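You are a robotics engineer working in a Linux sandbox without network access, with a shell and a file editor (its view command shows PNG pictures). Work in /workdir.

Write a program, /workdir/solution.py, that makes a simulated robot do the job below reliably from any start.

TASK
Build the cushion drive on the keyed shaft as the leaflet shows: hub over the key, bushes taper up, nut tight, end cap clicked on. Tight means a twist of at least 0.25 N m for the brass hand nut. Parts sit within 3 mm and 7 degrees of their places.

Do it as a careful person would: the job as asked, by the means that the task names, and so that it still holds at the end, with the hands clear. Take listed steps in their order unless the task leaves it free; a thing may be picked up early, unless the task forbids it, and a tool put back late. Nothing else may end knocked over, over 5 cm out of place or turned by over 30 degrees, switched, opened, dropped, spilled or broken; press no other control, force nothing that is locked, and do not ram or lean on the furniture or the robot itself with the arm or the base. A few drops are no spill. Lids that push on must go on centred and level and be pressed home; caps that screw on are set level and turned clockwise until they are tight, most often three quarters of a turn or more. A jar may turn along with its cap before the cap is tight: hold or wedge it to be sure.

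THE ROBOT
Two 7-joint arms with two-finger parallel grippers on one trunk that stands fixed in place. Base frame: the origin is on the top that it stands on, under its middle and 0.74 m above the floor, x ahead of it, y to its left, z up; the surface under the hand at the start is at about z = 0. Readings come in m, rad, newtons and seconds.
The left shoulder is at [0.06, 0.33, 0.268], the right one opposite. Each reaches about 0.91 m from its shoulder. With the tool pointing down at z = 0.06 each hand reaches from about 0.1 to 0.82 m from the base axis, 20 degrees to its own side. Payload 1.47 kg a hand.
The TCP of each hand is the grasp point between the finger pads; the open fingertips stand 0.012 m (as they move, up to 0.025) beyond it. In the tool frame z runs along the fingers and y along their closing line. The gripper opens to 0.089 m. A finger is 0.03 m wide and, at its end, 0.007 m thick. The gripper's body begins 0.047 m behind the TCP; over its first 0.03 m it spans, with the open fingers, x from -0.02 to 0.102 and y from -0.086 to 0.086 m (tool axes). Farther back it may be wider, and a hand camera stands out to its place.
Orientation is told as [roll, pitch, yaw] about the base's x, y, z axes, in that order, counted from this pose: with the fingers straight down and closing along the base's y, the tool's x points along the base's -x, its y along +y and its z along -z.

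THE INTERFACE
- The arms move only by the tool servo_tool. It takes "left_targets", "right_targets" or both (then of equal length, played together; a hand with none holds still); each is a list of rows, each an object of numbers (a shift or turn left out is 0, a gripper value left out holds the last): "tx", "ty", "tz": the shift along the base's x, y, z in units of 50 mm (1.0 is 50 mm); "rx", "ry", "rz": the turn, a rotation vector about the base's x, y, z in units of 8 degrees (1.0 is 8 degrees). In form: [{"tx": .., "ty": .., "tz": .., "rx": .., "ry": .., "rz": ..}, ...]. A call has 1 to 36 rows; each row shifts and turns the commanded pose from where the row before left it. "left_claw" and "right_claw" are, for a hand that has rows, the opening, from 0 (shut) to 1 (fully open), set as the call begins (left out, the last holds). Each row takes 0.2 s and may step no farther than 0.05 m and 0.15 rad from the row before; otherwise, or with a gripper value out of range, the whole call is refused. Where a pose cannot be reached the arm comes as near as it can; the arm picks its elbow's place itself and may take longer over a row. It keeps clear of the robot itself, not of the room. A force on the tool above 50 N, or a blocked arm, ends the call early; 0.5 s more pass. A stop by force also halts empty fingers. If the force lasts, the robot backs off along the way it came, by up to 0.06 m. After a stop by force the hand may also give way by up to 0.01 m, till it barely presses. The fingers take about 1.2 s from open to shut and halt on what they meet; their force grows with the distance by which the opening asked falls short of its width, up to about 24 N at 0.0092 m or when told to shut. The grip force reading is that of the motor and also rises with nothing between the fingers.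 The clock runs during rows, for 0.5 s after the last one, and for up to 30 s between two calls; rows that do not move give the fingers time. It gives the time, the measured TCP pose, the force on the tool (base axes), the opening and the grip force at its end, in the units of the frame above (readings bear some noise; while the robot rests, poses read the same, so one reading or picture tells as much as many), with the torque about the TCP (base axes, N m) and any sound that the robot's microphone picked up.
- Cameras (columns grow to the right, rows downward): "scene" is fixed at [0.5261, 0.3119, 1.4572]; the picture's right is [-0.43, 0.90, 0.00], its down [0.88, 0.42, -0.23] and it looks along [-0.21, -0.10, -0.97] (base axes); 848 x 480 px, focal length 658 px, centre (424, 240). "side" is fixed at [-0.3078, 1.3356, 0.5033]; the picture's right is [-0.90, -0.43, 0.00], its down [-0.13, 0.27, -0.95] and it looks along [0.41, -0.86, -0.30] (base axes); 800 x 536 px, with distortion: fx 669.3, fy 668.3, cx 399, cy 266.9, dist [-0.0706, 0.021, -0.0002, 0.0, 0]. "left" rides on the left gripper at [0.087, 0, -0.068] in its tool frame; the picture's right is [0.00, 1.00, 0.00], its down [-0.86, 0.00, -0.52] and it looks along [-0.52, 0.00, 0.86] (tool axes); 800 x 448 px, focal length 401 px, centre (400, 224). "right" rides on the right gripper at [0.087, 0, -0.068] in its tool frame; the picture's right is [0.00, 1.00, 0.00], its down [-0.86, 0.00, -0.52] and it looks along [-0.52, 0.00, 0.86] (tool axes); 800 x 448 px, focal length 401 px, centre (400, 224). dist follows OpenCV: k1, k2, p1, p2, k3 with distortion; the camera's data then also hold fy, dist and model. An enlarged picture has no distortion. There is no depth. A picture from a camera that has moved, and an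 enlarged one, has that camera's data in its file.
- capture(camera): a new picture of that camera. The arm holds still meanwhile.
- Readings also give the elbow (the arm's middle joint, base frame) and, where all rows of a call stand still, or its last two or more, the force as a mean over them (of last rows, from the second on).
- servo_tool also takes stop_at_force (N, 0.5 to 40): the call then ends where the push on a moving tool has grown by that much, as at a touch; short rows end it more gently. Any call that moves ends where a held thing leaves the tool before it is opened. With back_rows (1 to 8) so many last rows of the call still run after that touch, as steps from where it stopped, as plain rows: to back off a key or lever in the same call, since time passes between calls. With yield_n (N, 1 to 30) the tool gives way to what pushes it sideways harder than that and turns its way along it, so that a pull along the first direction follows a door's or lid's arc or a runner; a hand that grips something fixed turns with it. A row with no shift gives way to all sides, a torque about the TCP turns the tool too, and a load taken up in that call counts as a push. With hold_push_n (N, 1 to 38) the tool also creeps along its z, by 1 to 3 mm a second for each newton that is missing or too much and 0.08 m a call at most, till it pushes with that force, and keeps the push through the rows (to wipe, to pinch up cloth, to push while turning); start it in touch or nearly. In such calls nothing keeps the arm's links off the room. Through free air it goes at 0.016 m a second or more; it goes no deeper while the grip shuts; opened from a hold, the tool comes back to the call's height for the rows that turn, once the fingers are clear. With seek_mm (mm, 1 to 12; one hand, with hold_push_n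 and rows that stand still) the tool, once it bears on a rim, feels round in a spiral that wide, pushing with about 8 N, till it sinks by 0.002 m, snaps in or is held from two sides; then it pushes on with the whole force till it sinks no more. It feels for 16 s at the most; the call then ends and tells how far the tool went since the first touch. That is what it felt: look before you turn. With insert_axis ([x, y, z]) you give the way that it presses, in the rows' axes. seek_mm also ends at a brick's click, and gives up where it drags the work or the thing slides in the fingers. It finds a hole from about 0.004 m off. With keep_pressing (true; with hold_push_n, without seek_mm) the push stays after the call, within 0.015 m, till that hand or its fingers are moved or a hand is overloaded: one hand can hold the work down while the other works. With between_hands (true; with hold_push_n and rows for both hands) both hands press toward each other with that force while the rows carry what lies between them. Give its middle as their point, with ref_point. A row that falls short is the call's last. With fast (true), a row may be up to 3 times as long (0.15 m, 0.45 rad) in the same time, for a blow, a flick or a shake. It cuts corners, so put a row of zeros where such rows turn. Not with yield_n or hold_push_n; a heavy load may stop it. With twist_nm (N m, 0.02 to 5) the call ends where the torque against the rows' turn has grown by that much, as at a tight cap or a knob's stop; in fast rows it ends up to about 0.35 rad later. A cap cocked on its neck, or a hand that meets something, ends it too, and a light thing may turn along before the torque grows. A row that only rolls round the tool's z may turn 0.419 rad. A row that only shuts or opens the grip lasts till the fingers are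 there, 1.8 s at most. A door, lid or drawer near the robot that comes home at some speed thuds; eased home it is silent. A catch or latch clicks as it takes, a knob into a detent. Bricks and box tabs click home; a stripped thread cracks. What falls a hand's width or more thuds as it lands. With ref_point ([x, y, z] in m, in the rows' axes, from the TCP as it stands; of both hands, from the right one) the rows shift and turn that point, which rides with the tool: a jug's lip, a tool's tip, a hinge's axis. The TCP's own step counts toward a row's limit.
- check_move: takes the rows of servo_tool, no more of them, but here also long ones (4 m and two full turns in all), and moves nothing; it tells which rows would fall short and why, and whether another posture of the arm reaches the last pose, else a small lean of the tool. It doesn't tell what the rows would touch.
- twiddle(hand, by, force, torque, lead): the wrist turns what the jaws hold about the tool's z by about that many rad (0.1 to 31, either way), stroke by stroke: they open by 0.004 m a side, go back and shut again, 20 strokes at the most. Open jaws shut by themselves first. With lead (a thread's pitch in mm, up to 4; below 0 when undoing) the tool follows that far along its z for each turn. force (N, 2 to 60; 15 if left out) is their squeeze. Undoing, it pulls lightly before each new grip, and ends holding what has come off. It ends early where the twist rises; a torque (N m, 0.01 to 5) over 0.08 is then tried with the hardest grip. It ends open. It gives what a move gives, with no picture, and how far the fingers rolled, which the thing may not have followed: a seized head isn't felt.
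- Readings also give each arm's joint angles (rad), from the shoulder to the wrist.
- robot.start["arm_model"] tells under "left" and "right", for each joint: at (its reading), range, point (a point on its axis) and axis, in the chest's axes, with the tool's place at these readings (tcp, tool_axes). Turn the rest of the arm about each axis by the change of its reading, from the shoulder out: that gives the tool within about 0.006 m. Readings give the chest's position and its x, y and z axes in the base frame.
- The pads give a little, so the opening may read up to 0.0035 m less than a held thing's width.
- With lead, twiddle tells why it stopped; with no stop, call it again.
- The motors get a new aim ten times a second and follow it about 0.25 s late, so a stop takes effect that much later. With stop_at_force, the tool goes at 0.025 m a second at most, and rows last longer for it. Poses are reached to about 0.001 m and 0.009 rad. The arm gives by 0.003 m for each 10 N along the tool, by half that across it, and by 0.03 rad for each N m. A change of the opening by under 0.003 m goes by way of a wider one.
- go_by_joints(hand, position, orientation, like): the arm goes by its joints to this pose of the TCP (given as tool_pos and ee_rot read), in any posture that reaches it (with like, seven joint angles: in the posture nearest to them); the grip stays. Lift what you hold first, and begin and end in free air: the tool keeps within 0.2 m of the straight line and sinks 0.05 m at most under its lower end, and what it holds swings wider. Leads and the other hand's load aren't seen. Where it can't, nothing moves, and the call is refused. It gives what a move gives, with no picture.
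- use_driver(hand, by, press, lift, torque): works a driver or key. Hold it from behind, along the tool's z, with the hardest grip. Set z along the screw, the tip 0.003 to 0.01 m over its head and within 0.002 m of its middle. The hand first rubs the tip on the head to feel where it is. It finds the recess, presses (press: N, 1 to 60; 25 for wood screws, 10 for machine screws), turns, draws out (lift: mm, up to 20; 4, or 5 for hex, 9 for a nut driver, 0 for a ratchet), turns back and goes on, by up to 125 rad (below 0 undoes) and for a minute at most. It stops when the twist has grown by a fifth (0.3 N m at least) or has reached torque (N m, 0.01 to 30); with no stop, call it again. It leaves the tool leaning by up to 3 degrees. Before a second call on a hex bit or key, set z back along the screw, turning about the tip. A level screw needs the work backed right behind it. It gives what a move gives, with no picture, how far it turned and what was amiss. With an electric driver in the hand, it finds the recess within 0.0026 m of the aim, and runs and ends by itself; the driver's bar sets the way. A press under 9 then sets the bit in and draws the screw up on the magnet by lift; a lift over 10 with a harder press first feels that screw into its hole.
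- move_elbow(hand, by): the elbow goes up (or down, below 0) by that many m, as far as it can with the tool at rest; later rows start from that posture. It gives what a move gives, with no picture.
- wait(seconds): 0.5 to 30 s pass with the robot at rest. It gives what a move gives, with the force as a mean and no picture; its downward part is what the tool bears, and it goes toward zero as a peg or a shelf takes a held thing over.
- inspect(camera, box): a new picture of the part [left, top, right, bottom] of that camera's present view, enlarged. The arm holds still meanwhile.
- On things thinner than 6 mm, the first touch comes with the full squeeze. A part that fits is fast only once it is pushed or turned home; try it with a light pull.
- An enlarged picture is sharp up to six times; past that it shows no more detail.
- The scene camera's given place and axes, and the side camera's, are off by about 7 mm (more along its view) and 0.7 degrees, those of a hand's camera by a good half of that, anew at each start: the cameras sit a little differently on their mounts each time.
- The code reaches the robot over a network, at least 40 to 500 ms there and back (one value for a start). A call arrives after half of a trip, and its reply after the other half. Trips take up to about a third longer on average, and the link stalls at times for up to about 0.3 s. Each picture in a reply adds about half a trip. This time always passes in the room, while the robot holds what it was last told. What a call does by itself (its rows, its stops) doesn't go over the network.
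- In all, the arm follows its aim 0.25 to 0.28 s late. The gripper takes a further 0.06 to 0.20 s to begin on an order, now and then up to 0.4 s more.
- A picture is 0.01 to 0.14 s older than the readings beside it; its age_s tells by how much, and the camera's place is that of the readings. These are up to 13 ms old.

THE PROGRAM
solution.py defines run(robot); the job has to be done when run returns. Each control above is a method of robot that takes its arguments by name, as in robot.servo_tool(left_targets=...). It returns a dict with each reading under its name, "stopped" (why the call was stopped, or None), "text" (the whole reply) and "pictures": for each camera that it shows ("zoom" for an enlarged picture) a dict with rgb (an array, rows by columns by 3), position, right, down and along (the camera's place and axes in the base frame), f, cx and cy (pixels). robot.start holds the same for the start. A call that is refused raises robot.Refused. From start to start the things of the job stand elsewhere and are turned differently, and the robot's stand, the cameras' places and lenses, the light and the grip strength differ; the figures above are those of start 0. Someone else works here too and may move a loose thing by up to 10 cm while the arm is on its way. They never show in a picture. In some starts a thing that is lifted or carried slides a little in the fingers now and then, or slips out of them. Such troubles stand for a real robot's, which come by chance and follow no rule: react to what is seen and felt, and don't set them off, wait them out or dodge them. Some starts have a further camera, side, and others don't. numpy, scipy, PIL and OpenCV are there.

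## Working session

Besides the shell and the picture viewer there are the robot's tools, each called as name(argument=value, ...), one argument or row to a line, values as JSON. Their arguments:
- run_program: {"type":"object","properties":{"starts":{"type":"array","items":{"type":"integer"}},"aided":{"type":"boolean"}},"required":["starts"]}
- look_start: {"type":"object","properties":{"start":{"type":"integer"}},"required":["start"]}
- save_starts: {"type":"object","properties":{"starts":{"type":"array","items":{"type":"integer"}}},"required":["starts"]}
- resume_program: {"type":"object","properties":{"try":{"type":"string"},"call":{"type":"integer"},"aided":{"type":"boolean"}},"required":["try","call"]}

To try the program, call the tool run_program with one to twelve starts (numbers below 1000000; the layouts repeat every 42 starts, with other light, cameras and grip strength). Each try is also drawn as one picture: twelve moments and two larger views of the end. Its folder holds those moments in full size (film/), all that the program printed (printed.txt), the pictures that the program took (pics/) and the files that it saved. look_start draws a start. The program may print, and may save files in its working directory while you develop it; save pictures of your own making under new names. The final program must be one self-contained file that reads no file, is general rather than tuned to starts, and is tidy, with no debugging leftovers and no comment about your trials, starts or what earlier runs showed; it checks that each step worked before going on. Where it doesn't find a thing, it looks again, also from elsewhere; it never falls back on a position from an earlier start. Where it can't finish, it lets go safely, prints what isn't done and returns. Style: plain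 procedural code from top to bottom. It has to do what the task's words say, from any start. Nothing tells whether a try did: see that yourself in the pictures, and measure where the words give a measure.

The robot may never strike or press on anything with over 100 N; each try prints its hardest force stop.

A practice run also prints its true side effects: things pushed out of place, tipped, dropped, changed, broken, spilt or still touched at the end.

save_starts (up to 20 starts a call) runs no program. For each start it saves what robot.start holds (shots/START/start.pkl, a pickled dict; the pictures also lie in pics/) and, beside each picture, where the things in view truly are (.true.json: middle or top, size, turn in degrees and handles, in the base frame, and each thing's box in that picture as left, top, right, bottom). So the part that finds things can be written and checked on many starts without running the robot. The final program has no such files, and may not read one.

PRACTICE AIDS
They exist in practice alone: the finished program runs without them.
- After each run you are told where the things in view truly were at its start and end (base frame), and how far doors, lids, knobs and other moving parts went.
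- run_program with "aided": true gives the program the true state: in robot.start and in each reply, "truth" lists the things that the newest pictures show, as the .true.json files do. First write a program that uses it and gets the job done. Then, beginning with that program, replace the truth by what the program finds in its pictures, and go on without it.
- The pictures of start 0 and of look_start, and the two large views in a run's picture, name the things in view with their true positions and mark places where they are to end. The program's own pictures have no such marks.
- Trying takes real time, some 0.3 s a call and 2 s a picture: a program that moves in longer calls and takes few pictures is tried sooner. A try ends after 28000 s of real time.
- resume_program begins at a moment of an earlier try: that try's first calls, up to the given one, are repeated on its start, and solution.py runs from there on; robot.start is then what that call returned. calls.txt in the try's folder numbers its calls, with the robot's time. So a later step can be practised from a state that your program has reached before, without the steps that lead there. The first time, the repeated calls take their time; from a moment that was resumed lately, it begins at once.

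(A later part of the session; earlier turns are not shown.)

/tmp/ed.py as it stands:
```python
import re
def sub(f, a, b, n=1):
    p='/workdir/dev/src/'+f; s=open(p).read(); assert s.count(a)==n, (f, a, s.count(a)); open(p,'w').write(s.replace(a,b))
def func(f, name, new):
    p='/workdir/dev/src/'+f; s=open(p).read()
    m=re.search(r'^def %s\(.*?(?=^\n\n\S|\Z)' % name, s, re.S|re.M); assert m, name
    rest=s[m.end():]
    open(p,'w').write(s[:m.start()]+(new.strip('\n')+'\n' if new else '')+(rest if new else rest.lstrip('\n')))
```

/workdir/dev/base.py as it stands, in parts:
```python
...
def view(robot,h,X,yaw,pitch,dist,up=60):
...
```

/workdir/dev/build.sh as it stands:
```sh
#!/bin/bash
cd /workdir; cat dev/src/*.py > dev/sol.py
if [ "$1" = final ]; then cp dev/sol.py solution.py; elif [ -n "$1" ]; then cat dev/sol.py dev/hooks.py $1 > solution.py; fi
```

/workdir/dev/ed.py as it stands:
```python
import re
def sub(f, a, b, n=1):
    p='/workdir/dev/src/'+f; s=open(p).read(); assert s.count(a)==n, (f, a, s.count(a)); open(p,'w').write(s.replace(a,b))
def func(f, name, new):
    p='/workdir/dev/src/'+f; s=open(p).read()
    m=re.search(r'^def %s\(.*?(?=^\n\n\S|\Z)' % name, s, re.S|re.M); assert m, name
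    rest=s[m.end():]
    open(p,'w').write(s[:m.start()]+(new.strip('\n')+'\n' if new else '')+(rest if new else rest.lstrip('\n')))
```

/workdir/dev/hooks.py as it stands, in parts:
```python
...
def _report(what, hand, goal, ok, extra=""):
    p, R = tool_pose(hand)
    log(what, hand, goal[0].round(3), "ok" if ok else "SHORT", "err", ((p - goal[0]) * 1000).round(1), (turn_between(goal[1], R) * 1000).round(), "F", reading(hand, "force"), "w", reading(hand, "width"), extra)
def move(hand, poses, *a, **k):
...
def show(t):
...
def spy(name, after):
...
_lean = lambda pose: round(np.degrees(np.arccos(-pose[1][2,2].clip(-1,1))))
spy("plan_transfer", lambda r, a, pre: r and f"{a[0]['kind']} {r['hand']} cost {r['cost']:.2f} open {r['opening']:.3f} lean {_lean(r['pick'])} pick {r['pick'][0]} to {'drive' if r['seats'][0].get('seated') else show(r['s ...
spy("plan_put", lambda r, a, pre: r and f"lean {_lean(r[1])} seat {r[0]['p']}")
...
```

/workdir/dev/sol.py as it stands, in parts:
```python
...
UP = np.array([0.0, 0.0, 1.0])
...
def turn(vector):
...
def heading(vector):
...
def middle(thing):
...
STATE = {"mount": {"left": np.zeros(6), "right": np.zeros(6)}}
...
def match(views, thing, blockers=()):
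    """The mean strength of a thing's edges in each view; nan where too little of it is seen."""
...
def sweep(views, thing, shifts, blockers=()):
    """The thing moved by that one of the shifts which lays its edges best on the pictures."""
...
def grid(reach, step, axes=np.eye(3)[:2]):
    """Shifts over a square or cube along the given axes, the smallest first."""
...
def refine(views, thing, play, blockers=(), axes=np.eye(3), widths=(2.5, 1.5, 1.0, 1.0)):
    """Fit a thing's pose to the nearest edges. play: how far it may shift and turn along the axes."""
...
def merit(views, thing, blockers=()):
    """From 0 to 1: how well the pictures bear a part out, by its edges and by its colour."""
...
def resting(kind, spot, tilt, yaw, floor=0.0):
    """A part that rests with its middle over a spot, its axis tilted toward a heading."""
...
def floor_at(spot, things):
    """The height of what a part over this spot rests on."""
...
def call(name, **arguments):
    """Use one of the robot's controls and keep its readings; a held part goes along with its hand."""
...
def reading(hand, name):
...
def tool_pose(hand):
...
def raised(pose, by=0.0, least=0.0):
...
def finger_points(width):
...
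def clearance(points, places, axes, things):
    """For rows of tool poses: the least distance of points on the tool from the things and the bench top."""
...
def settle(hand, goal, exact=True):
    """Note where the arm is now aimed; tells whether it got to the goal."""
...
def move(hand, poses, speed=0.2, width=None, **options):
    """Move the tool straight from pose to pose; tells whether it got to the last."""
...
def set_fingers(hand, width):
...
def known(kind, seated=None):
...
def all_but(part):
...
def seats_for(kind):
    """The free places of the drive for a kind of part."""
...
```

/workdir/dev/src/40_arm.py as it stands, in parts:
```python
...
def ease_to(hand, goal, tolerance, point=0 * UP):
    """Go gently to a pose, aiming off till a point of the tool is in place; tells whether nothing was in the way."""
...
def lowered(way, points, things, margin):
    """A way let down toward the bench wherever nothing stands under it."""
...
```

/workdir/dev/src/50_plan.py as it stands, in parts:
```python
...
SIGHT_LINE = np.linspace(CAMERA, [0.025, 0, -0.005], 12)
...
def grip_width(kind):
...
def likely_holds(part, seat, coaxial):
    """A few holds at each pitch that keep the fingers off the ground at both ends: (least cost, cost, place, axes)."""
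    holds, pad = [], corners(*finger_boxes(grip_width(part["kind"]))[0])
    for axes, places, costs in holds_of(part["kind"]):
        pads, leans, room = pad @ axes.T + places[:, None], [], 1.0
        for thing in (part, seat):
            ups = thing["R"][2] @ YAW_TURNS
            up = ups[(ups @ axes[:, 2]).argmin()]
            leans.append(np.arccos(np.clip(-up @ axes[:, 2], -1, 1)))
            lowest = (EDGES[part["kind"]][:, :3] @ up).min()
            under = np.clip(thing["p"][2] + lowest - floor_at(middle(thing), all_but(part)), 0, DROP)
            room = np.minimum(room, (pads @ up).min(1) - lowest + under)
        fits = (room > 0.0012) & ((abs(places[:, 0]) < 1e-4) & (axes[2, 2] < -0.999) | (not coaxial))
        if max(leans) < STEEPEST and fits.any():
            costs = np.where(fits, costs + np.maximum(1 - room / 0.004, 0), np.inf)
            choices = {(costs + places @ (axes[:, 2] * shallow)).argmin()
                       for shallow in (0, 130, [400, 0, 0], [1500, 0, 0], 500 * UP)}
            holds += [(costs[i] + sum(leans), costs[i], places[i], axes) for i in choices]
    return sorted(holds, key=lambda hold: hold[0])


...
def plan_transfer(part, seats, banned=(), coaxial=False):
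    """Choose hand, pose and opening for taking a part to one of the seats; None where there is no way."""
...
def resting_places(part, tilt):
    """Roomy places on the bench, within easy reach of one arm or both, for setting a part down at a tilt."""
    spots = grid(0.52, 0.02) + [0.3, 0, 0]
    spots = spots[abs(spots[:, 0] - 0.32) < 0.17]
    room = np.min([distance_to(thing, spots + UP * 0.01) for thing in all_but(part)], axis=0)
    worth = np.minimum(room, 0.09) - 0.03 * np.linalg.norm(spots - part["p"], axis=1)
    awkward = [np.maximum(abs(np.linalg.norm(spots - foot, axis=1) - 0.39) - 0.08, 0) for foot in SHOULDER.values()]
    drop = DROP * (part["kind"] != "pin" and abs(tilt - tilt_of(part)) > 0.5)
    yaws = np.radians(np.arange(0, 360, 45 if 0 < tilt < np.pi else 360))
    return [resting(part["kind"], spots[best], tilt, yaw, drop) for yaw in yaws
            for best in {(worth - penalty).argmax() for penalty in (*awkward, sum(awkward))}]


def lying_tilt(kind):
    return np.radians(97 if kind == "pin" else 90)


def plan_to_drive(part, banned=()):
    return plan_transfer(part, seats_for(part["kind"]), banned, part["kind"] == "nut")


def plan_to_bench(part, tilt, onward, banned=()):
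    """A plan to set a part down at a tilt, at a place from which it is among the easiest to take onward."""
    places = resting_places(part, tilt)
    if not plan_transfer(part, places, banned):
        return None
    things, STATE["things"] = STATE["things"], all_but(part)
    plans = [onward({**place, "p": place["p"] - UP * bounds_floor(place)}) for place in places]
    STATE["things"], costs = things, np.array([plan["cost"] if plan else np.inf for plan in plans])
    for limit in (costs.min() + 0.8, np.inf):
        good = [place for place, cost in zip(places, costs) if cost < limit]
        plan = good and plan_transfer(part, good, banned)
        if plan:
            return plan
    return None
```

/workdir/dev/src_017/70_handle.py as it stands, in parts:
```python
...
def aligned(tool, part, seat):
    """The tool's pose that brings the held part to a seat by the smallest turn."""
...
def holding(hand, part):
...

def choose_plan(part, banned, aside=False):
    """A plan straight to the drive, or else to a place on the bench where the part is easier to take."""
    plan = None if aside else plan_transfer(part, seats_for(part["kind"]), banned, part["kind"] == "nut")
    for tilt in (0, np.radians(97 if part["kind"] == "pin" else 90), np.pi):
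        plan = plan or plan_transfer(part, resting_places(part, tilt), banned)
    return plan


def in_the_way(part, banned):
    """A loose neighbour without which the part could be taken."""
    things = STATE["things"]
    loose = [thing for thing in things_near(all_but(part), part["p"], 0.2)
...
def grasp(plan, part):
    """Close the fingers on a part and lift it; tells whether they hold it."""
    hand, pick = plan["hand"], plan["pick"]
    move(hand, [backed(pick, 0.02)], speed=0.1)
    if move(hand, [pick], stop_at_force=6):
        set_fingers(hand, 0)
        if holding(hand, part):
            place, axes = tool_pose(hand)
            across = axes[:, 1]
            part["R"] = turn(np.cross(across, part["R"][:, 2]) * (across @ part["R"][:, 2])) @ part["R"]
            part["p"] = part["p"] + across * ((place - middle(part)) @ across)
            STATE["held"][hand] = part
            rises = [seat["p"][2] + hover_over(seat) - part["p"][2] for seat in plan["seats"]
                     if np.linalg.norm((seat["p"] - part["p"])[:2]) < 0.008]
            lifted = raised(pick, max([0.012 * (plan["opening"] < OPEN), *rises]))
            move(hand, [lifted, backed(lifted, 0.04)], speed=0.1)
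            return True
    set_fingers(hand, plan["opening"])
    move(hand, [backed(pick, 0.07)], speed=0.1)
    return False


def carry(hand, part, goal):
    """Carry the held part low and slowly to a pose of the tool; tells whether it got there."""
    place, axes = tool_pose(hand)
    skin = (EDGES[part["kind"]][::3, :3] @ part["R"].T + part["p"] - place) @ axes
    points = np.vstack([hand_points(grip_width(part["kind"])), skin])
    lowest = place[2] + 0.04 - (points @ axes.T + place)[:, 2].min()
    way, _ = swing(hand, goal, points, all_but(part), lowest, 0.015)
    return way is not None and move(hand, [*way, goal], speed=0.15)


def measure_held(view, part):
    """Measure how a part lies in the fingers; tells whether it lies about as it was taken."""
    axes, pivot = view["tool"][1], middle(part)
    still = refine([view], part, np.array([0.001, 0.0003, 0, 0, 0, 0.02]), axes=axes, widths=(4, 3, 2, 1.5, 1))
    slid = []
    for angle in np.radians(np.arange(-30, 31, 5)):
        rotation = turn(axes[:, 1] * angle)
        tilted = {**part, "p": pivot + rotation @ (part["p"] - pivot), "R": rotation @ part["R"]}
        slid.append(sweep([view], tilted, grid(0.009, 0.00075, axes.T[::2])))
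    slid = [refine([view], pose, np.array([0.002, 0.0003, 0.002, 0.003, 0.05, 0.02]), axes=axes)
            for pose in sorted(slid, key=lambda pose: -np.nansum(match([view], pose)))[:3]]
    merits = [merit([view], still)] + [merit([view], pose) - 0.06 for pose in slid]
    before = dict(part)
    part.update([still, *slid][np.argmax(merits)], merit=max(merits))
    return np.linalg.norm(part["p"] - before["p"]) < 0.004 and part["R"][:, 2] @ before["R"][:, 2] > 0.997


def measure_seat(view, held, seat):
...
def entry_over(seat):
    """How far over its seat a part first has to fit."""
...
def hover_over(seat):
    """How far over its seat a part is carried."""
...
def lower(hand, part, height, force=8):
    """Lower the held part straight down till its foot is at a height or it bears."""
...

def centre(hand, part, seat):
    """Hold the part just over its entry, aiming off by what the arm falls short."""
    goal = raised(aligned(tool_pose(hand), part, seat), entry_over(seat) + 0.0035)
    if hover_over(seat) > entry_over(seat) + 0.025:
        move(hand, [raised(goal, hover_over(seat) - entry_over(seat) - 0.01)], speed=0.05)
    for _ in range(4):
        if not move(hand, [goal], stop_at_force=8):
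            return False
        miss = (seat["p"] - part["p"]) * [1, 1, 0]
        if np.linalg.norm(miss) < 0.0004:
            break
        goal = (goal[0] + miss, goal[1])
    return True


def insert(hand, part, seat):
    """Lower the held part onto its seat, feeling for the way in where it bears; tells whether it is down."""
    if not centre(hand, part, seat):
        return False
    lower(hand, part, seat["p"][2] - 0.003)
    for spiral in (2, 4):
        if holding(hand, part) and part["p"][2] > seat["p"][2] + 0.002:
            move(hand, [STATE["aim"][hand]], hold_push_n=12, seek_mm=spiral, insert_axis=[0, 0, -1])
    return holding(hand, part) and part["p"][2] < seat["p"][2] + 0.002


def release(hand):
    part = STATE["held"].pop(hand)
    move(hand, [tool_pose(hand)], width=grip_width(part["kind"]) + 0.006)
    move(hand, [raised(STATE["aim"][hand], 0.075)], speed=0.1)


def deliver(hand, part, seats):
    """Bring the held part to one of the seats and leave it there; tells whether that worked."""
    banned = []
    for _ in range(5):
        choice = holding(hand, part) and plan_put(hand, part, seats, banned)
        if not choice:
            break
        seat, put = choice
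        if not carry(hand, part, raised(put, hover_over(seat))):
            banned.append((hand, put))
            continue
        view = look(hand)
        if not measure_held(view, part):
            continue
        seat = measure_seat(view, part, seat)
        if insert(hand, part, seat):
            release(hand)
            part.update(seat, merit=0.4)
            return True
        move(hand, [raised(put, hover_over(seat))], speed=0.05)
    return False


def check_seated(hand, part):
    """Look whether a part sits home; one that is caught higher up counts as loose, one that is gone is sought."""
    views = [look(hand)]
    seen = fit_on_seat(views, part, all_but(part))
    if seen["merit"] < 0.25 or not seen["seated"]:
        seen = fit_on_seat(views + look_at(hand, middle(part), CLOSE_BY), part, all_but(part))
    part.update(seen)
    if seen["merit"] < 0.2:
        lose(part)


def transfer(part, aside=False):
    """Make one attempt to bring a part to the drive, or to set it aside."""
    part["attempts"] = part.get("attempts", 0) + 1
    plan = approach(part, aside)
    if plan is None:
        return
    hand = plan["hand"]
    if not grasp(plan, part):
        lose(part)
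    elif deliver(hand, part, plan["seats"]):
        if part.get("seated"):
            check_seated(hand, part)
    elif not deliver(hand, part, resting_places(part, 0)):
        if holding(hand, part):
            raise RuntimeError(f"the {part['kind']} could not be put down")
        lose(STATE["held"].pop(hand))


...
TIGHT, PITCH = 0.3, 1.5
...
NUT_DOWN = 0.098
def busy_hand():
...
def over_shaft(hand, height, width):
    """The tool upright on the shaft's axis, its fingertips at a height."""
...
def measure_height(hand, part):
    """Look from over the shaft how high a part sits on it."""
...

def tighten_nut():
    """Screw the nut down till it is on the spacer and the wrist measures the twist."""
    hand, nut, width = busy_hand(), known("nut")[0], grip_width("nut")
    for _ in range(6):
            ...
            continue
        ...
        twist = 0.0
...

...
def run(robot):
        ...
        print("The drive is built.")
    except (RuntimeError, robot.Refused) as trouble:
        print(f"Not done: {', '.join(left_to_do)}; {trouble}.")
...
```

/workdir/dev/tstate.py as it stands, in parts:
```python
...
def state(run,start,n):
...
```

```bash
cd /workdir/dev; cat > /tmp/e3.py <<'E'
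import sys; sys.path.insert(0,'/workdir/dev')
from ed import *
sub('50_plan.py','floor_at(middle(thing), all_but(part))','floor_at(middle(thing), STATE["things"])')
sub('50_plan.py','''    return [resting(part["kind"], spots[best], tilt, yaw, drop) for yaw in yaws''','''    return [{**resting(part["kind"], spots[best], tilt, yaw, drop), "drop": drop} for yaw in yaws''')
func('50_plan.py','lying_tilt','''
def landed(place):
    return {**place, "p": place["p"] - UP * place.get("drop", 0)}


def resting_tilts(kind):
    """Upright, lying and upside down."""
    return 0, np.radians(97 if kind == "pin" else 90), np.pi
''')
func('50_plan.py','plan_to_drive','')
func('50_plan.py','plan_to_bench','''
def plan_onward(part, banned=(), stages=1):
    """A plan to the drive; with more stages, else to set the part down upright, or else lying."""
    plan = plan_transfer(part, seats_for(part["kind"]), banned, part["kind"] == "nut")
    for tilt in resting_tilts(part["kind"])[:stages - 1]:
        plan = plan or plan_transfer(part, resting_places(part, tilt), banned)
    return plan


def plan_by_bench(part, stages, banned):
    """A plan to set a part down at one of the places from which it is easiest to take onward."""
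    places = resting_places(part, resting_tilts(part["kind"])[stages - 1])
    if not plan_transfer(part, places, banned):
        return None
    things, STATE["things"] = STATE["things"], all_but(part)
    plans = [plan_onward(landed(place), banned, stages) for place in places]
    STATE["things"], costs = things, np.array([plan["cost"] if plan else np.inf for plan in plans])
    plan = None
    for limit in (costs.min() + 0.8, np.inf):
        good = [place for place, cost in zip(places, costs) if cost < limit]
        plan = plan or (plan_transfer(part, good, banned) if good else None)
    return plan
''')
func('70_handle.py','choose_plan','''
def choose_plan(part, banned, aside=False):
    """A plan straight to the drive, or else to a place on the bench where the part is easier to take."""
    plan = None if aside else plan_onward(part, banned)
    for stages, tilt in enumerate(resting_tilts(part["kind"]), 1):
        if aside:
            plan = plan or plan_transfer(part, resting_places(part, tilt), banned)
        else:
            plan = plan or plan_by_bench(part, stages, banned)
    return plan
''')
sub('70_handle.py','''    if move(hand, [pick], stop_at_force=6):
        set_fingers(hand, 0)''','''    if ease_to(hand, pick, 0.001) or np.linalg.norm(reading(hand, "tool_pos") - pick[0]) < 0.004:
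        set_fingers(hand, 0)''')
sub('70_handle.py','''    return way is not None and move(hand, [*way, goal], speed=0.15)''',
'''    return bool(way) and move(hand, lowered([(place, axes), *way, goal], points, all_but(part), 0.018)[1:], speed=0.15)''')
func('70_handle.py','measure_held','''
def measure_held(view, part):
    """Measure how a part lies in the fingers; tells whether it lies about as it was taken."""
    axes, pivot, blockers = view["tool"][1], middle(part), known("shaft")
    still = refine([view], part, np.array([0.001, 0.0003, 0, 0, 0, 0.02]), blockers, axes, (4, 3, 2, 1.5, 1))
    slid = []
    for angle in np.radians(np.arange(-30, 31, 5)):
        rotation = turn(axes[:, 1] * angle)
        tilted = {**part, "p": pivot + rotation @ (part["p"] - pivot), "R": rotation @ part["R"]}
        slid.append(sweep([view], tilted, grid(0.009, 0.00075, axes.T[::2]), blockers))
    slid = [refine([view], pose, np.array([0.002, 0.0003, 0.002, 0.003, 0.05, 0.02]), blockers, axes)
            for pose in sorted(slid, key=lambda pose: -np.nansum(match([view], pose, blockers)))[:3]]
    merits = [max(merit([view], still, blockers), 0.15)] + [merit([view], pose, blockers) - 0.06 for pose in slid]
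    before = dict(part)
    part.update([still, *slid][np.argmax(merits)], merit=max(merits))
    return np.linalg.norm(part["p"] - before["p"]) < 0.004 and part["R"][:, 2] @ before["R"][:, 2] > 0.997
''')
func('70_handle.py','centre','''
def centre(hand, part, seat):
    """Hold the part just over its entry; tells whether nothing was in the way."""
    place, axes = tool_pose(hand)
    foot = (part["p"] - place) @ axes
    goal = raised(aligned((place, axes), part, seat), entry_over(seat) + 0.0035)
    if hover_over(seat) > entry_over(seat) + 0.025:
        move(hand, [goal], speed=0.025, stop_at_force=7)
    return ease_to(hand, goal, 0.0004, foot)
''')
func('70_handle.py','centre','')
func('70_handle.py','insert','''
def insert(hand, part, seat):
    """Lower the held part onto its seat, feeling for the way in where it bears; tells whether it is down."""
    place, axes = tool_pose(hand)
    ready = raised(aligned((place, axes), part, seat), entry_over(seat) + 0.0035)
    if hover_over(seat) > entry_over(seat) + 0.025:
        move(hand, [raised(ready, hover_over(seat) - entry_over(seat) - 0.01)], speed=0.05)
    ease_to(hand, ready, 0.0004, (part["p"] - place) @ axes)
    if not holding(hand, part) or part["p"][2] > seat["p"][2] + entry_over(seat) + 0.006:
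        return False
    lower(hand, part, seat["p"][2] - 0.003)
    for spiral in (2, 4) if seat.get("seated") else ():
        if holding(hand, part) and part["p"][2] > seat["p"][2] + 0.003:
            move(hand, [STATE["aim"][hand]], hold_push_n=12, seek_mm=spiral, insert_axis=[0, 0, -1])
    return holding(hand, part) and part["p"][2] < seat["p"][2] + 0.003
''')
func('70_handle.py','release','''
def release(hand):
    """Open the fingers as far as there is room, and draw them off upward."""
    part, (place, axes) = STATE["held"].pop(hand), tool_pose(hand)
    widths = grip_width(part["kind"]) + np.array([0.006, 0.010, 0.014, 0.020])
    gaps = np.hstack([clearance(finger_points(width), place[None], axes[None], all_but(part)) for width in widths])
    move(hand, [(place, axes)], width=widths[gaps >= min(gaps[0] - 0.001, 0.005)][-1])
    move(hand, [raised(STATE["aim"][hand], 0.075)], speed=0.1)
''')
sub('70_handle.py','part.update(seat, merit=0.4)','part.update(landed(seat), merit=0.4)')
sub('70_handle.py','''def check_seated(''','''def put_down(hand, part):
    return any(deliver(hand, part, resting_places(part, tilt)) for tilt in resting_tilts(part["kind"]))


def check_seated(''')
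sub('70_handle.py','elif not deliver(hand, part, resting_places(part, 0)):','elif not put_down(hand, part):')
sub('70_handle.py','if not deliver(hand, part, resting_places(part, 0)):','if not put_down(hand, part):')
func('70_handle.py','tighten_nut','''
def try_twist(hand):
    """Grip the nut and turn on in small steps; gives the twist that it bears with the hand at rest."""
    set_fingers(hand, 0)
    for _ in range(20):
        place, axes = STATE["aim"][hand]
        move(hand, [(place, turn(-UP * 0.008) @ axes)])
        twist = abs(reading(hand, "moment")[2])
        if twist > TIGHT:
            break
    set_fingers(hand, 0.054)
    return twist


def tighten_nut():
    """Screw the nut down till it is on the spacer and the wrist measures the twist."""
    hand, nut, width = busy_hand(), known("nut")[0], grip_width("nut")
    for _ in range(6):
        pose = over_shaft(hand, measure_height(hand, nut) + 0.005, width)
        if ease_to(hand, pose, 0.0006):
            stopped = call("twiddle", hand=hand, by=22, torque=TIGHT + 0.05, lead=PITCH)["stopped"]
            settle(hand, pose, exact=False)
            twist = try_twist(hand) if stopped else 0.0
            if twist > TIGHT and measure_height(hand, nut) < NUT_DOWN + 0.003:
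                return twist
    raise RuntimeError("the nut did not come tight")
''')
sub('70_handle.py','except (RuntimeError, robot.Refused) as trouble:','except Exception as trouble:')
E
python3 /tmp/e3.py; ./build.sh; python3 lint.py sol.py x; cat > tchain.py <<'E'
from tstate import *
run,s,n,kind=sys.argv[1:5]; state(run,s,n)
def chain(part,depth=0):
    for _ in range(4):
        t0=time.time(); plan=choose_plan(part,[])
        print('  ',show(part)[:60],'->',plan and (plan['hand'],round(plan['cost'],2),'lean',round(np.degrees(np.arccos(-plan['pick'][1][2,2]))),'drive' if plan['seats'][0].get('seated') else [(tuple((x['p'][:2]*1000).round().astype(int).tolist()),round(tilt(x)),round(np.degrees(heading(x['R'][:,2])))) for x in plan['seats']][:3]),round(time.time()-t0,1))
        if not plan or plan['seats'][0].get('seated'): break
        part.update(landed(plan['seats'][0]))
if len(sys.argv)==5: chain(known(kind,False)[0])
else:
  for kind in kind.split(','):
    part=known(kind,False)[0]; p0=dict(part)
    for t in resting_tilts(kind)[1:]:
        part.update(resting(kind,middle(p0),t,float(sys.argv[5]))); chain(part); print()
    part.update(p0)
E
python3 tchain.py 017 73 484 pin;  python3 tchain.py 017 49 650 bush; python3 tchain.py 017 49 650 bush,sleeve,spacer,nut,cap 1.0
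```

```text
unused ['distance_table', 'fixed_edges', 'run']
long [1243] 1678 lines
   pin [ 445.5 -130.    10.3] tilt 97.0 hd -35 yaw 145.4 m 0.40 -> ('right', np.float64(0.67), 'lean', 3, [((308, 88), 97, 45), ((148, -32), 97, 45), ((320, 82), 97, 90)]) 44.3
   pin [307.5  87.5  10.3] tilt 97.0 hd 45 yaw -135.0 m 0.40 -> ('left', np.float64(5.37), 'lean', 57, 'drive') 1.0
   bush [392.6 427.4  11. ] tilt 90.0 hd -45 yaw -45.2 m 0.40 -> ('left', np.float64(5.17), 'lean', 30, 'drive') 1.4
   bush [394.3 411.2  11. ] tilt 90.0 hd 57 yaw 57.3 m 0.40 -> ('left', np.float64(4.67), 'lean', 60, 'drive') 1.4

   bush [400. 420.  21.] tilt 180.0 hd 57 yaw -122.7 m 0.40 -> ('left', np.float64(3.38), 'lean', 60, [((229, 100), 90, 0), ((390, 420), 90, 0), ((233, 93), 90, 45)]) 31.1
   bush [229.5 100.   11. ] tilt 90.0 hd 0 yaw 0.0 m 0.40 -> ('left', np.float64(4.46), 'lean', 60, 'drive') 0.4

   sleeve [306.6 427.   26. ] tilt 90.0 hd 57 yaw 57.3 m 0.75 -> ('left', np.float64(3.33), 'lean', 60, 'drive') 1.8

   sleeve [316.8 442.9  37.8] tilt 180.0 hd 57 yaw -122.7 m 0.7 -> None 0.0

   spacer [470.2 -23.3  15.9] tilt 90.0 hd 57 yaw 57.3 m 0.53 -> ('left', np.float64(3.41), 'lean', 30, 'drive') 0.7

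   spacer [474.8 -16.1  17. ] tilt 180.0 hd 57 yaw -122.7 m 0.5 -> ('left', np.float64(2.97), 'lean', 60, [((312, 100), 90, 0), ((151, -20), 90, 0), ((314, 94), 90, 45)]) 14.1
   spacer [311.5 100.   15.9] tilt 90.0 hd 0 yaw 0.0 m 0.53 -> ('left', np.float64(3.29), 'lean', 30, 'drive') 0.3

   nut [ 435.5 -219.6   19.6] tilt 90.0 hd 57 yaw 57.3 m 0.66 -> ('left', np.float64(3.15), 'lean', 40, [((440, -220), 0, 0), ((160, -20), 0, 0), ((160, -120), 0, 0)]) 5.4
   nut [ 440. -220.    0.] tilt 0.0 hd 0 yaw 0.0 m 0.66 -> ('right', np.float64(0.65), 'lean', 0, 'drive') 0.2

   nut [ 440.3 -212.1   18. ] tilt 180.0 hd 57 yaw -122.7 m 0.6 -> ('left', np.float64(3.99), 'lean', 60, [((431, -220), 90, 0), ((440, -229), 90, 90), ((160, -129), 90, 90)]) 44.9
   nut [ 431.  -220.    19.6] tilt 90.0 hd 0 yaw 0.0 m 0.66 -> ('right', np.float64(3.2), 'lean', 40, [((440, -220), 0, 0), ((160, -20), 0, 0), ((160, -120), 0, 0)]) 5.6
   nut [ 440. -220.    0.] tilt 0.0 hd 0 yaw 0.0 m 0.66 -> ('right', np.float64(0.65), 'lean', 0, 'drive') 0.2

   cap [449.5 236.2   9.5] tilt 90.0 hd 57 yaw 57.3 m 0.73 -> ('left', np.float64(5.16), 'lean', 60, 'drive') 0.5

   cap [454.  243.3  16.7] tilt 180.0 hd 57 yaw -122.7 m 0.73 -> ('left', np.float64(4.54), 'lean', 60, [((232, 100), 90, 0), ((474, 334), 90, 45), ((234, 94), 90, 45)]) 15.0
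   cap [231.6 100.    9.5] tilt 90.0 hd 0 yaw 0.0 m 0.73 -> ('left', np.float64(5.07), 'lean', 60, 'drive') 0.3
```

```bash
cd /workdir/dev; awk 'length>120{print FILENAME": "FNR}' src/*.py; cat >> hooks.py <<'E'
spy("try_twist", lambda r, a, pre: f"{r} M {reading(a[0], 'moment')}")
E
sed -i 's/"w", reading(hand, "width"), extra)/"w", reading(hand, "width"), extra, ("Mz %.2f" % reading(hand, "moment")[2]) if STATE["step"] == "nut" else "")/' hooks.py
python3 - <<'E'
s=open('hooks.py').read()
a=s.index('spy("plan_transfer"'); b=s.index('\n',a)
s=s[:a]+'''spy("choose_plan", lambda r, a, pre: r and f"{a[0]['kind']} {r['hand']} cost {r['cost']:.2f} open {r['opening']:.3f} lean {_lean(r['pick'])} pick {r['pick'][0]} to {'drive' if r['seats'][0].get('seated') else show(r['seats'][0])}")'''+s[b:]
open('hooks.py','w').write(s)
E
./build.sh /workdir/dev/p_none.py; cat p_none.py
```

```text
src/60_job.py: 77
```

run_program(
  starts=[73,49,53,44,54,57,63,64,77,70,79,80],
  aided=true,
)

```text
start 73: the program ran to its end; ended at 1561 s after 646 calls; force stops 0; side effects: none; picture: runs/020_start73/film.png
truly, at the start (base frame, m): small steel hub middle [0.326, 0.134, 0.023], turned -178.0 degrees; drive pin middle [0.527, 0.325, 0.018], turned 56.0 degrees; red rubber bush middle [0.466, 0.058, 0.011], turned 71.0 degrees; drive pin middle [0.393, -0.034, 0.008], turned -81.0 degrees; red rubber bush middle [0.385, -0.155, 0.011], turned -106.0 degrees; drive pin middle [0.26, 0.276, 0.018], turned 62.0 degrees; red rubber bush middle [0.486, -0.218, 0.011], turned -167.0 degrees; drive pin middle [0.207, -0.126, 0.018], turned 111.0 degrees; red rubber bush middle [0.447, 0.227, 0.011], turned 107.0 degrees; drive pin middle [0.45, -0.041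, 0.008], turned 25.0 degrees; red rubber bush middle [0.15, -0.386, 0.011], turned 31.0 degrees; drive pin middle [0.223, 0.082, 0.018], turned 43.0 degrees; red rubber bush middle [0.362, -0.222, 0.011], turned -95.0 degrees; bronze bearing sleeve middle [0.185, 0.286, 0.019], turned -163.0 degrees; blue pulley middle [0.078, -0.173, 0.016], turned 11.0 degrees; thick steel washer middle [0.394, -0.45, 0.004], turned 157.0 degrees
truly, at the end (base frame, m): small steel hub middle [0.3, -0.05, 0.051], turned -91.0 degrees; drive pin middle [0.302, -0.008, 0.046], turned -6.0 degrees; red rubber bush middle [0.263, -0.07, 0.051], turned 75.0 degrees; drive pin middle [0.265, -0.028, 0.046], turned -104.0 degrees; red rubber bush middle [0.336, -0.072, 0.051], turned -91.0 degrees; drive pin middle [0.337, -0.03, 0.046], turned 46.0 degrees; red rubber bush middle [0.265, -0.028, 0.051], turned -121.0 degrees; drive pin middle [0.299, -0.092, 0.046], turned 103.0 degrees; red rubber bush middle [0.337, -0.03, 0.051], turned 105.0 degrees; drive pin middle [0.336, -0.072, 0.046], turned 94.0 degrees; red rubber bush middle [0.302, -0.008, 0.051], turned 142.0 degrees; drive pin middle [0.263, -0.07, 0.046], turned 27.0 degrees; red rubber bush middle [0.299, -0.092, 0.051], turned -80.0 degrees; bronze bearing sleeve middle [0.301, -0.05, 0.055], turned 157.0 degrees; blue pulley middle [0.301, -0.05, 0.057], turned -31.0 degrees; thick steel washer middle [0.3, -0.05, 0.079], turned -138.0 degrees
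The nut is tight: 0.50 N m.
The drive is built.
snapped True 1560 s, real 3437

start 49: the simulator could not run this start; take another

start 53: the program ran to its end; ended at 1340 s after 568 calls; force stops 0; side effects: none; picture: runs/020_start53/film.png
truly, at the start (base frame, m): small steel hub middle [0.514, 0.297, 0.023], turned 171.0 degrees; drive pin middle [0.106, 0.11, 0.018], turned 143.0 degrees; red rubber bush middle [0.35, 0.138, 0.011], turned -130.0 degrees; drive pin middle [0.377, 0.356, 0.018], turned 20.0 degrees; red rubber bush middle [0.371, 0.078, 0.011], turned 78.0 degrees; drive pin middle [0.376, -0.017, 0.018], turned -64.0 degrees; red rubber bush middle [0.508, -0.208, 0.011], turned -104.0 degrees; drive pin middle [0.381, 0.019, 0.014], turned -83.0 degrees; red rubber bush middle [0.198, 0.046, 0.011], turned -29.0 degrees; drive pin middle [0.473, 0.039, 0.018], turned 98.0 degrees; red rubber bush middle [0.213, 0.092, 0.011], turned 92.0 degrees; drive pin middle [0.163, -0.055, 0.018], turned 125.0 degrees; red rubber bush middle [0.449, -0.394, 0.011], turned 52.0 degrees; bronze bearing sleeve middle [0.291, 0.294, 0.019], turned -121.0 degrees; blue pulley middle [0.407, -0.214, 0.016], turned 6.0 degrees; thick steel washer middle [0.312, -0.485, 0.004], turned 117.0 degrees
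truly, at the end (base frame, m): small steel hub middle [0.3, -0.05, 0.051], turned -89.0 degrees; drive pin middle [0.263, -0.029, 0.046], turned 164.0 degrees; red rubber bush middle [0.264, -0.072, 0.051], turned -158.0 degrees; drive pin middle [0.264, -0.071, 0.046], turned -43.0 degrees; red rubber bush middle [0.336, -0.028, 0.051], turned 72.0 degrees; drive pin middle [0.337, -0.071, 0.046], turned -77.0 degrees; red rubber bush middle [0.3, -0.092, 0.051], turned -44.0 degrees; drive pin middle [0.3, -0.008, 0.046], turned -123.0 degrees; red rubber bush middle [0.263, -0.03, 0.051], turned -24.0 degrees; drive pin middle [0.3, -0.092, 0.046], turned 83.0 degrees; red rubber bush middle [0.299, -0.008, 0.051], turned 90.0 degrees; drive pin middle [0.336, -0.028, 0.046], turned 147.0 degrees; red rubber bush middle [0.337, -0.07, 0.051], turned 105.0 degrees; bronze bearing sleeve middle [0.3, -0.05, 0.055], turned -174.0 degrees; blue pulley middle [0.3, -0.049, 0.057], turned 31.0 degrees; thick steel washer middle [0.3, -0.05, 0.078], turned -167.0 degrees
The nut is tight: 0.34 N m.
The drive is built.
snapped True 1340 s, real 3110

start 44: the simulator could not run this start; take another

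start 54: the program ran to its end; ended at 1180 s after 575 calls; force stops 0; side effects: none; picture: runs/020_start54/film.png
truly, at the start (base frame, m): small steel hub middle [0.215, 0.61, 0.023], turned 18.0 degrees; drive pin middle [0.403, 0.17, 0.008], turned -170.0 degrees; red rubber bush middle [0.292, 0.297, 0.011], turned 59.0 degrees; drive pin middle [0.485, 0.303, 0.018], turned -61.0 degrees; red rubber bush middle [0.377, -0.207, 0.011], turned 7.0 degrees; drive pin middle [0.187, 0.463, 0.018], turned 111.0 degrees; red rubber bush middle [0.179, 0.168, 0.011], turned 142.0 degrees; drive pin middle [0.196, 0.21, 0.018], turned -76.0 degrees; red rubber bush middle [0.499, 0.183, 0.011], turned 169.0 degrees; drive pin middle [0.192, 0.05, 0.018], turned -103.0 degrees; red rubber bush middle [0.135, 0.141, 0.011], turned -1.0 degrees; drive pin middle [0.445, 0.58, 0.018], turned -64.0 degrees; red rubber bush middle [0.442, 0.071, 0.011], turned 70.0 degrees; bronze bearing sleeve middle [0.328, 0.542, 0.019], turned -93.0 degrees; blue pulley middle [0.265, -0.064, 0.016], turned 2.0 degrees; thick steel washer middle [0.139, -0.149, 0.004], turned -14.0 degrees
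truly, at the end (base frame, m): small steel hub middle [0.3, 0.15, 0.051], turned -91.0 degrees; drive pin middle [0.337, 0.17, 0.046], turned 58.0 degrees; red rubber bush middle [0.299, 0.108, 0.051], turned 23.0 degrees; drive pin middle [0.301, 0.192, 0.046], turned -86.0 degrees; red rubber bush middle [0.264, 0.172, 0.051], turned 56.0 degrees; drive pin middle [0.299, 0.108, 0.046], turned 13.0 degrees; red rubber bush middle [0.336, 0.128, 0.051], turned 150.0 degrees; drive pin middle [0.336, 0.128, 0.046], turned -63.0 degrees; red rubber bush middle [0.301, 0.192, 0.051], turned 161.0 degrees; drive pin middle [0.263, 0.13, 0.046], turned -82.0 degrees; red rubber bush middle [0.336, 0.17, 0.051], turned 67.0 degrees; drive pin middle [0.264, 0.172, 0.046], turned -142.0 degrees; red rubber bush middle [0.263, 0.13, 0.051], turned 62.0 degrees; bronze bearing sleeve middle [0.3, 0.15, 0.055], turned -161.0 degrees; blue pulley middle [0.3, 0.15, 0.057], turned 29.0 degrees; thick steel washer middle [0.3, 0.15, 0.079], turned -22.0 degrees
The nut is tight: 0.39 N m.
The drive is built.
snapped True 1180 s, real 2884

start 57: the program ran to its end; ended at 1165 s after 562 calls; force stops 0; side effects: none; picture: runs/020_start57/film.png
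truly, at the start (base frame, m): small steel hub middle [0.287, 0.258, 0.023], turned 174.0 degrees; drive pin middle [0.481, 0.449, 0.018], turned -83.0 degrees; red rubber bush middle [0.302, 0.164, 0.011], turned 36.0 degrees; drive pin middle [0.473, 0.14, 0.018], turned 1.0 degrees; red rubber bush middle [0.442, 0.008, 0.011], turned -25.0 degrees; drive pin middle [0.437, -0.034, 0.018], turned 25.0 degrees; red rubber bush middle [0.469, 0.077, 0.011], turned 54.0 degrees; drive pin middle [0.508, 0.375, 0.018], turned -67.0 degrees; red rubber bush middle [0.197, 0.062, 0.011], turned 153.0 degrees; drive pin middle [0.569, 0.433, 0.018], turned -48.0 degrees; red rubber bush middle [0.481, -0.109, 0.011], turned -13.0 degrees; drive pin middle [0.168, 0.3, 0.008], turned 68.0 degrees; red rubber bush middle [0.308, -0.328, 0.011], turned 127.0 degrees; bronze bearing sleeve middle [0.138, 0.225, 0.019], turned -155.0 degrees; blue pulley middle [0.207, -0.125, 0.016], turned 31.0 degrees; thick steel washer middle [0.379, -0.254, 0.004], turned -28.0 degrees
truly, at the end (base frame, m): small steel hub middle [0.3, 0.05, 0.051], turned -89.0 degrees; drive pin middle [0.299, 0.092, 0.046], turned -134.0 degrees; red rubber bush middle [0.299, 0.092, 0.051], turned 27.0 degrees; drive pin middle [0.337, 0.03, 0.046], turned -18.0 degrees; red rubber bush middle [0.337, 0.03, 0.051], turned -29.0 degrees; drive pin middle [0.264, 0.07, 0.046], turned 18.0 degrees; red rubber bush middle [0.336, 0.072, 0.051], turned 41.0 degrees; drive pin middle [0.336, 0.072, 0.046], turned -116.0 degrees; red rubber bush middle [0.265, 0.028, 0.051], turned 157.0 degrees; drive pin middle [0.301, 0.008, 0.046], turned -117.0 degrees; red rubber bush middle [0.264, 0.07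, 0.051], turned 19.0 degrees; drive pin middle [0.265, 0.028, 0.046], turned 171.0 degrees; red rubber bush middle [0.301, 0.008, 0.051], turned -175.0 degrees; bronze bearing sleeve middle [0.3, 0.05, 0.055], turned -161.0 degrees; blue pulley middle [0.3, 0.05, 0.057], turned 31.0 degrees; thick steel washer middle [0.3, 0.05, 0.079], turned 19.0 degrees
The nut is tight: 0.40 N m.
The drive is built.
snapped True 1165 s, real 2861

start 63: the simulator could not run this start; take another

start 64: the program ran to its end; ended at 1279 s after 606 calls; force stops 0; side effects: none; picture: runs/020_start64/film.png
truly, at the start (base frame, m): small steel hub middle [0.325, 0.2, 0.023], turned 49.0 degrees; drive pin middle [0.376, -0.077, 0.018], turned 111.0 degrees; red rubber bush middle [0.124, 0.018, 0.011], turned -116.0 degrees; drive pin middle [0.464, 0.118, 0.008], turned -123.0 degrees; red rubber bush middle [0.234, -0.272, 0.011], turned 48.0 degrees; drive pin middle [0.22, 0.319, 0.018], turned -141.0 degrees; red rubber bush middle [0.428, -0.17, 0.011], turned -110.0 degrees; drive pin middle [0.374, -0.012, 0.018], turned 31.0 degrees; red rubber bush middle [0.497, -0.162, 0.011], turned 153.0 degrees; drive pin middle [0.195, -0.027, 0.018], turned -118.0 degrees; red rubber bush middle [0.298, -0.195, 0.011], turned 164.0 degrees; drive pin middle [0.42, -0.086, 0.018], turned 51.0 degrees; red rubber bush middle [0.546, -0.334, 0.011], turned 30.0 degrees; bronze bearing sleeve middle [0.534, 0.197, 0.019], turned -6.0 degrees; blue pulley middle [0.1, -0.133, 0.016], turned -177.0 degrees; thick steel washer middle [0.175, -0.458, 0.004], turned -153.0 degrees
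truly, at the end (base frame, m): small steel hub middle [0.3, -0.05, 0.051], turned -92.0 degrees; drive pin middle [0.298, -0.092, 0.046], turned 108.0 degrees; red rubber bush middle [0.336, -0.073, 0.051], turned -82.0 degrees; drive pin middle [0.265, -0.028, 0.046], turned -58.0 degrees; red rubber bush middle [0.302, -0.008, 0.051], turned 91.0 degrees; drive pin middle [0.337, -0.031, 0.046], turned -126.0 degrees; red rubber bush middle [0.298, -0.092, 0.051], turned -88.0 degrees; drive pin middle [0.263, -0.07, 0.046], turned 15.0 degrees; red rubber bush middle [0.264, -0.028, 0.051], turned -169.0 degrees; drive pin middle [0.302, -0.008, 0.046], turned -118.0 degrees; red rubber bush middle [0.337, -0.03, 0.051], turned 178.0 degrees; drive pin middle [0.336, -0.073, 0.046], turned 45.0 degrees; red rubber bush middle [0.263, -0.069, 0.051], turned 91.0 degrees; bronze bearing sleeve middle [0.3, -0.05, 0.055], turned -51.0 degrees; blue pulley middle [0.3, -0.05, 0.057], turned 147.0 degrees; thick steel washer middle [0.3, -0.05, 0.079], turned -45.0 degrees
The nut is tight: 0.33 N m.
The drive is built.
snapped True 1278 s, real 3105

start 77: the simulator could not run this start; take another

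start 70: the simulator could not run this start; take another

start 79: the program ran to its end; ended at 1154 s after 564 calls; force stops 0; side effects: none; picture: runs/020_start79/film.png
truly, at the start (base frame, m): small steel hub middle [0.327, 0.211, 0.023], turned 174.0 degrees; drive pin middle [0.396, 0.411, 0.018], turned 48.0 degrees; red rubber bush middle [0.134, 0.039, 0.011], turned -78.0 degrees; drive pin middle [0.327, 0.538, 0.018], turned 176.0 degrees; red rubber bush middle [0.445, 0.005, 0.011], turned -64.0 degrees; drive pin middle [0.197, 0.085, 0.018], turned -51.0 degrees; red rubber bush middle [0.458, 0.136, 0.011], turned 98.0 degrees; drive pin middle [0.363, 0.495, 0.018], turned -48.0 degrees; red rubber bush middle [0.185, -0.002, 0.011], turned -74.0 degrees; drive pin middle [0.463, 0.298, 0.008], turned -88.0 degrees; red rubber bush middle [0.461, 0.058, 0.011], turned 34.0 degrees; drive pin middle [0.474, -0.06, 0.018], turned 115.0 degrees; red rubber bush middle [0.512, -0.263, 0.011], turned 68.0 degrees; bronze bearing sleeve middle [0.193, 0.427, 0.019], turned -23.0 degrees; blue pulley middle [0.181, -0.144, 0.016], turned -115.0 degrees; thick steel washer middle [0.239, -0.322, 0.004], turned -53.0 degrees
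truly, at the end (base frame, m): small steel hub middle [0.3, 0.05, 0.051], turned -91.0 degrees; drive pin middle [0.336, 0.029, 0.046], turned -11.0 degrees; red rubber bush middle [0.3, 0.092, 0.051], turned -47.0 degrees; drive pin middle [0.336, 0.071, 0.046], turned 100.0 degrees; red rubber bush middle [0.299, 0.008, 0.051], turned -84.0 degrees; drive pin middle [0.3, 0.092, 0.046], turned -34.0 degrees; red rubber bush middle [0.264, 0.072, 0.051], turned 78.0 degrees; drive pin middle [0.263, 0.03, 0.046], turned -128.0 degrees; red rubber bush middle [0.336, 0.029, 0.051], turned -54.0 degrees; drive pin middle [0.299, 0.008, 0.046], turned -152.0 degrees; red rubber bush middle [0.263, 0.03, 0.051], turned 10.0 degrees; drive pin middle [0.264, 0.071, 0.046], turned 113.0 degrees; red rubber bush middle [0.336, 0.071, 0.051], turned 120.0 degrees; bronze bearing sleeve middle [0.3, 0.05, 0.055], turned -60.0 degrees; blue pulley middle [0.3, 0.051, 0.057], turned -91.0 degrees; thick steel washer middle [0.3, 0.05, 0.078], turned -26.0 degrees
The nut is tight: 0.42 N m.
The drive is built.
snapped True 1154 s, real 2923

start 80: the program ran to its end; ended at 1492 s after 585 calls; force stops 0; side effects: none; picture: runs/020_start80/film.png
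truly, at the start (base frame, m): small steel hub middle [0.224, 0.201, 0.023], turned 151.0 degrees; drive pin middle [0.42, 0.064, 0.008], turned -172.0 degrees; red rubber bush middle [0.439, 0.235, 0.011], turned -78.0 degrees; drive pin middle [0.172, 0.314, 0.018], turned 29.0 degrees; red rubber bush middle [0.371, -0.099, 0.011], turned 158.0 degrees; drive pin middle [0.379, 0.434, 0.018], turned 59.0 degrees; red rubber bush middle [0.369, -0.279, 0.011], turned 130.0 degrees; drive pin middle [0.505, 0.294, 0.018], turned -178.0 degrees; red rubber bush middle [0.346, -0.215, 0.011], turned 114.0 degrees; drive pin middle [0.365, 0.308, 0.018], turned 0.0 degrees; red rubber bush middle [0.437, -0.055, 0.011], turned 130.0 degrees; drive pin middle [0.201, 0.073, 0.018], turned 40.0 degrees; red rubber bush middle [0.417, -0.106, 0.011], turned 157.0 degrees; bronze bearing sleeve middle [0.271, 0.337, 0.019], turned -11.0 degrees; blue pulley middle [0.161, -0.082, 0.016], turned -35.0 degrees; thick steel washer middle [0.182, -0.351, 0.004], turned -50.0 degrees
truly, at the end (base frame, m): small steel hub middle [0.3, 0.05, 0.051], turned -91.0 degrees; drive pin middle [0.337, 0.071, 0.046], turned 86.0 degrees; red rubber bush middle [0.336, 0.071, 0.051], turned -79.0 degrees; drive pin middle [0.263, 0.03, 0.046], turned -53.0 degrees; red rubber bush middle [0.336, 0.029, 0.051], turned 168.0 degrees; drive pin middle [0.264, 0.072, 0.046], turned -5.0 degrees; red rubber bush middle [0.301, 0.092, 0.051], turned -178.0 degrees; drive pin middle [0.299, 0.008, 0.046], turned 128.0 degrees; red rubber bush middle [0.264, 0.072, 0.051], turned 154.0 degrees; drive pin middle [0.336, 0.029, 0.046], turned -33.0 degrees; red rubber bush middle [0.299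, 0.008, 0.051], turned 124.0 degrees; drive pin middle [0.301, 0.092, 0.046], turned 68.0 degrees; red rubber bush middle [0.263, 0.03, 0.051], turned -174.0 degrees; bronze bearing sleeve middle [0.3, 0.05, 0.055], turned -72.0 degrees; blue pulley middle [0.3, 0.05, 0.057], turned -31.0 degrees; thick steel washer middle [0.3, 0.05, 0.079], turned 96.0 degrees
The nut is tight: 0.31 N m.
The drive is built.
snapped True 1492 s, real 3339
```

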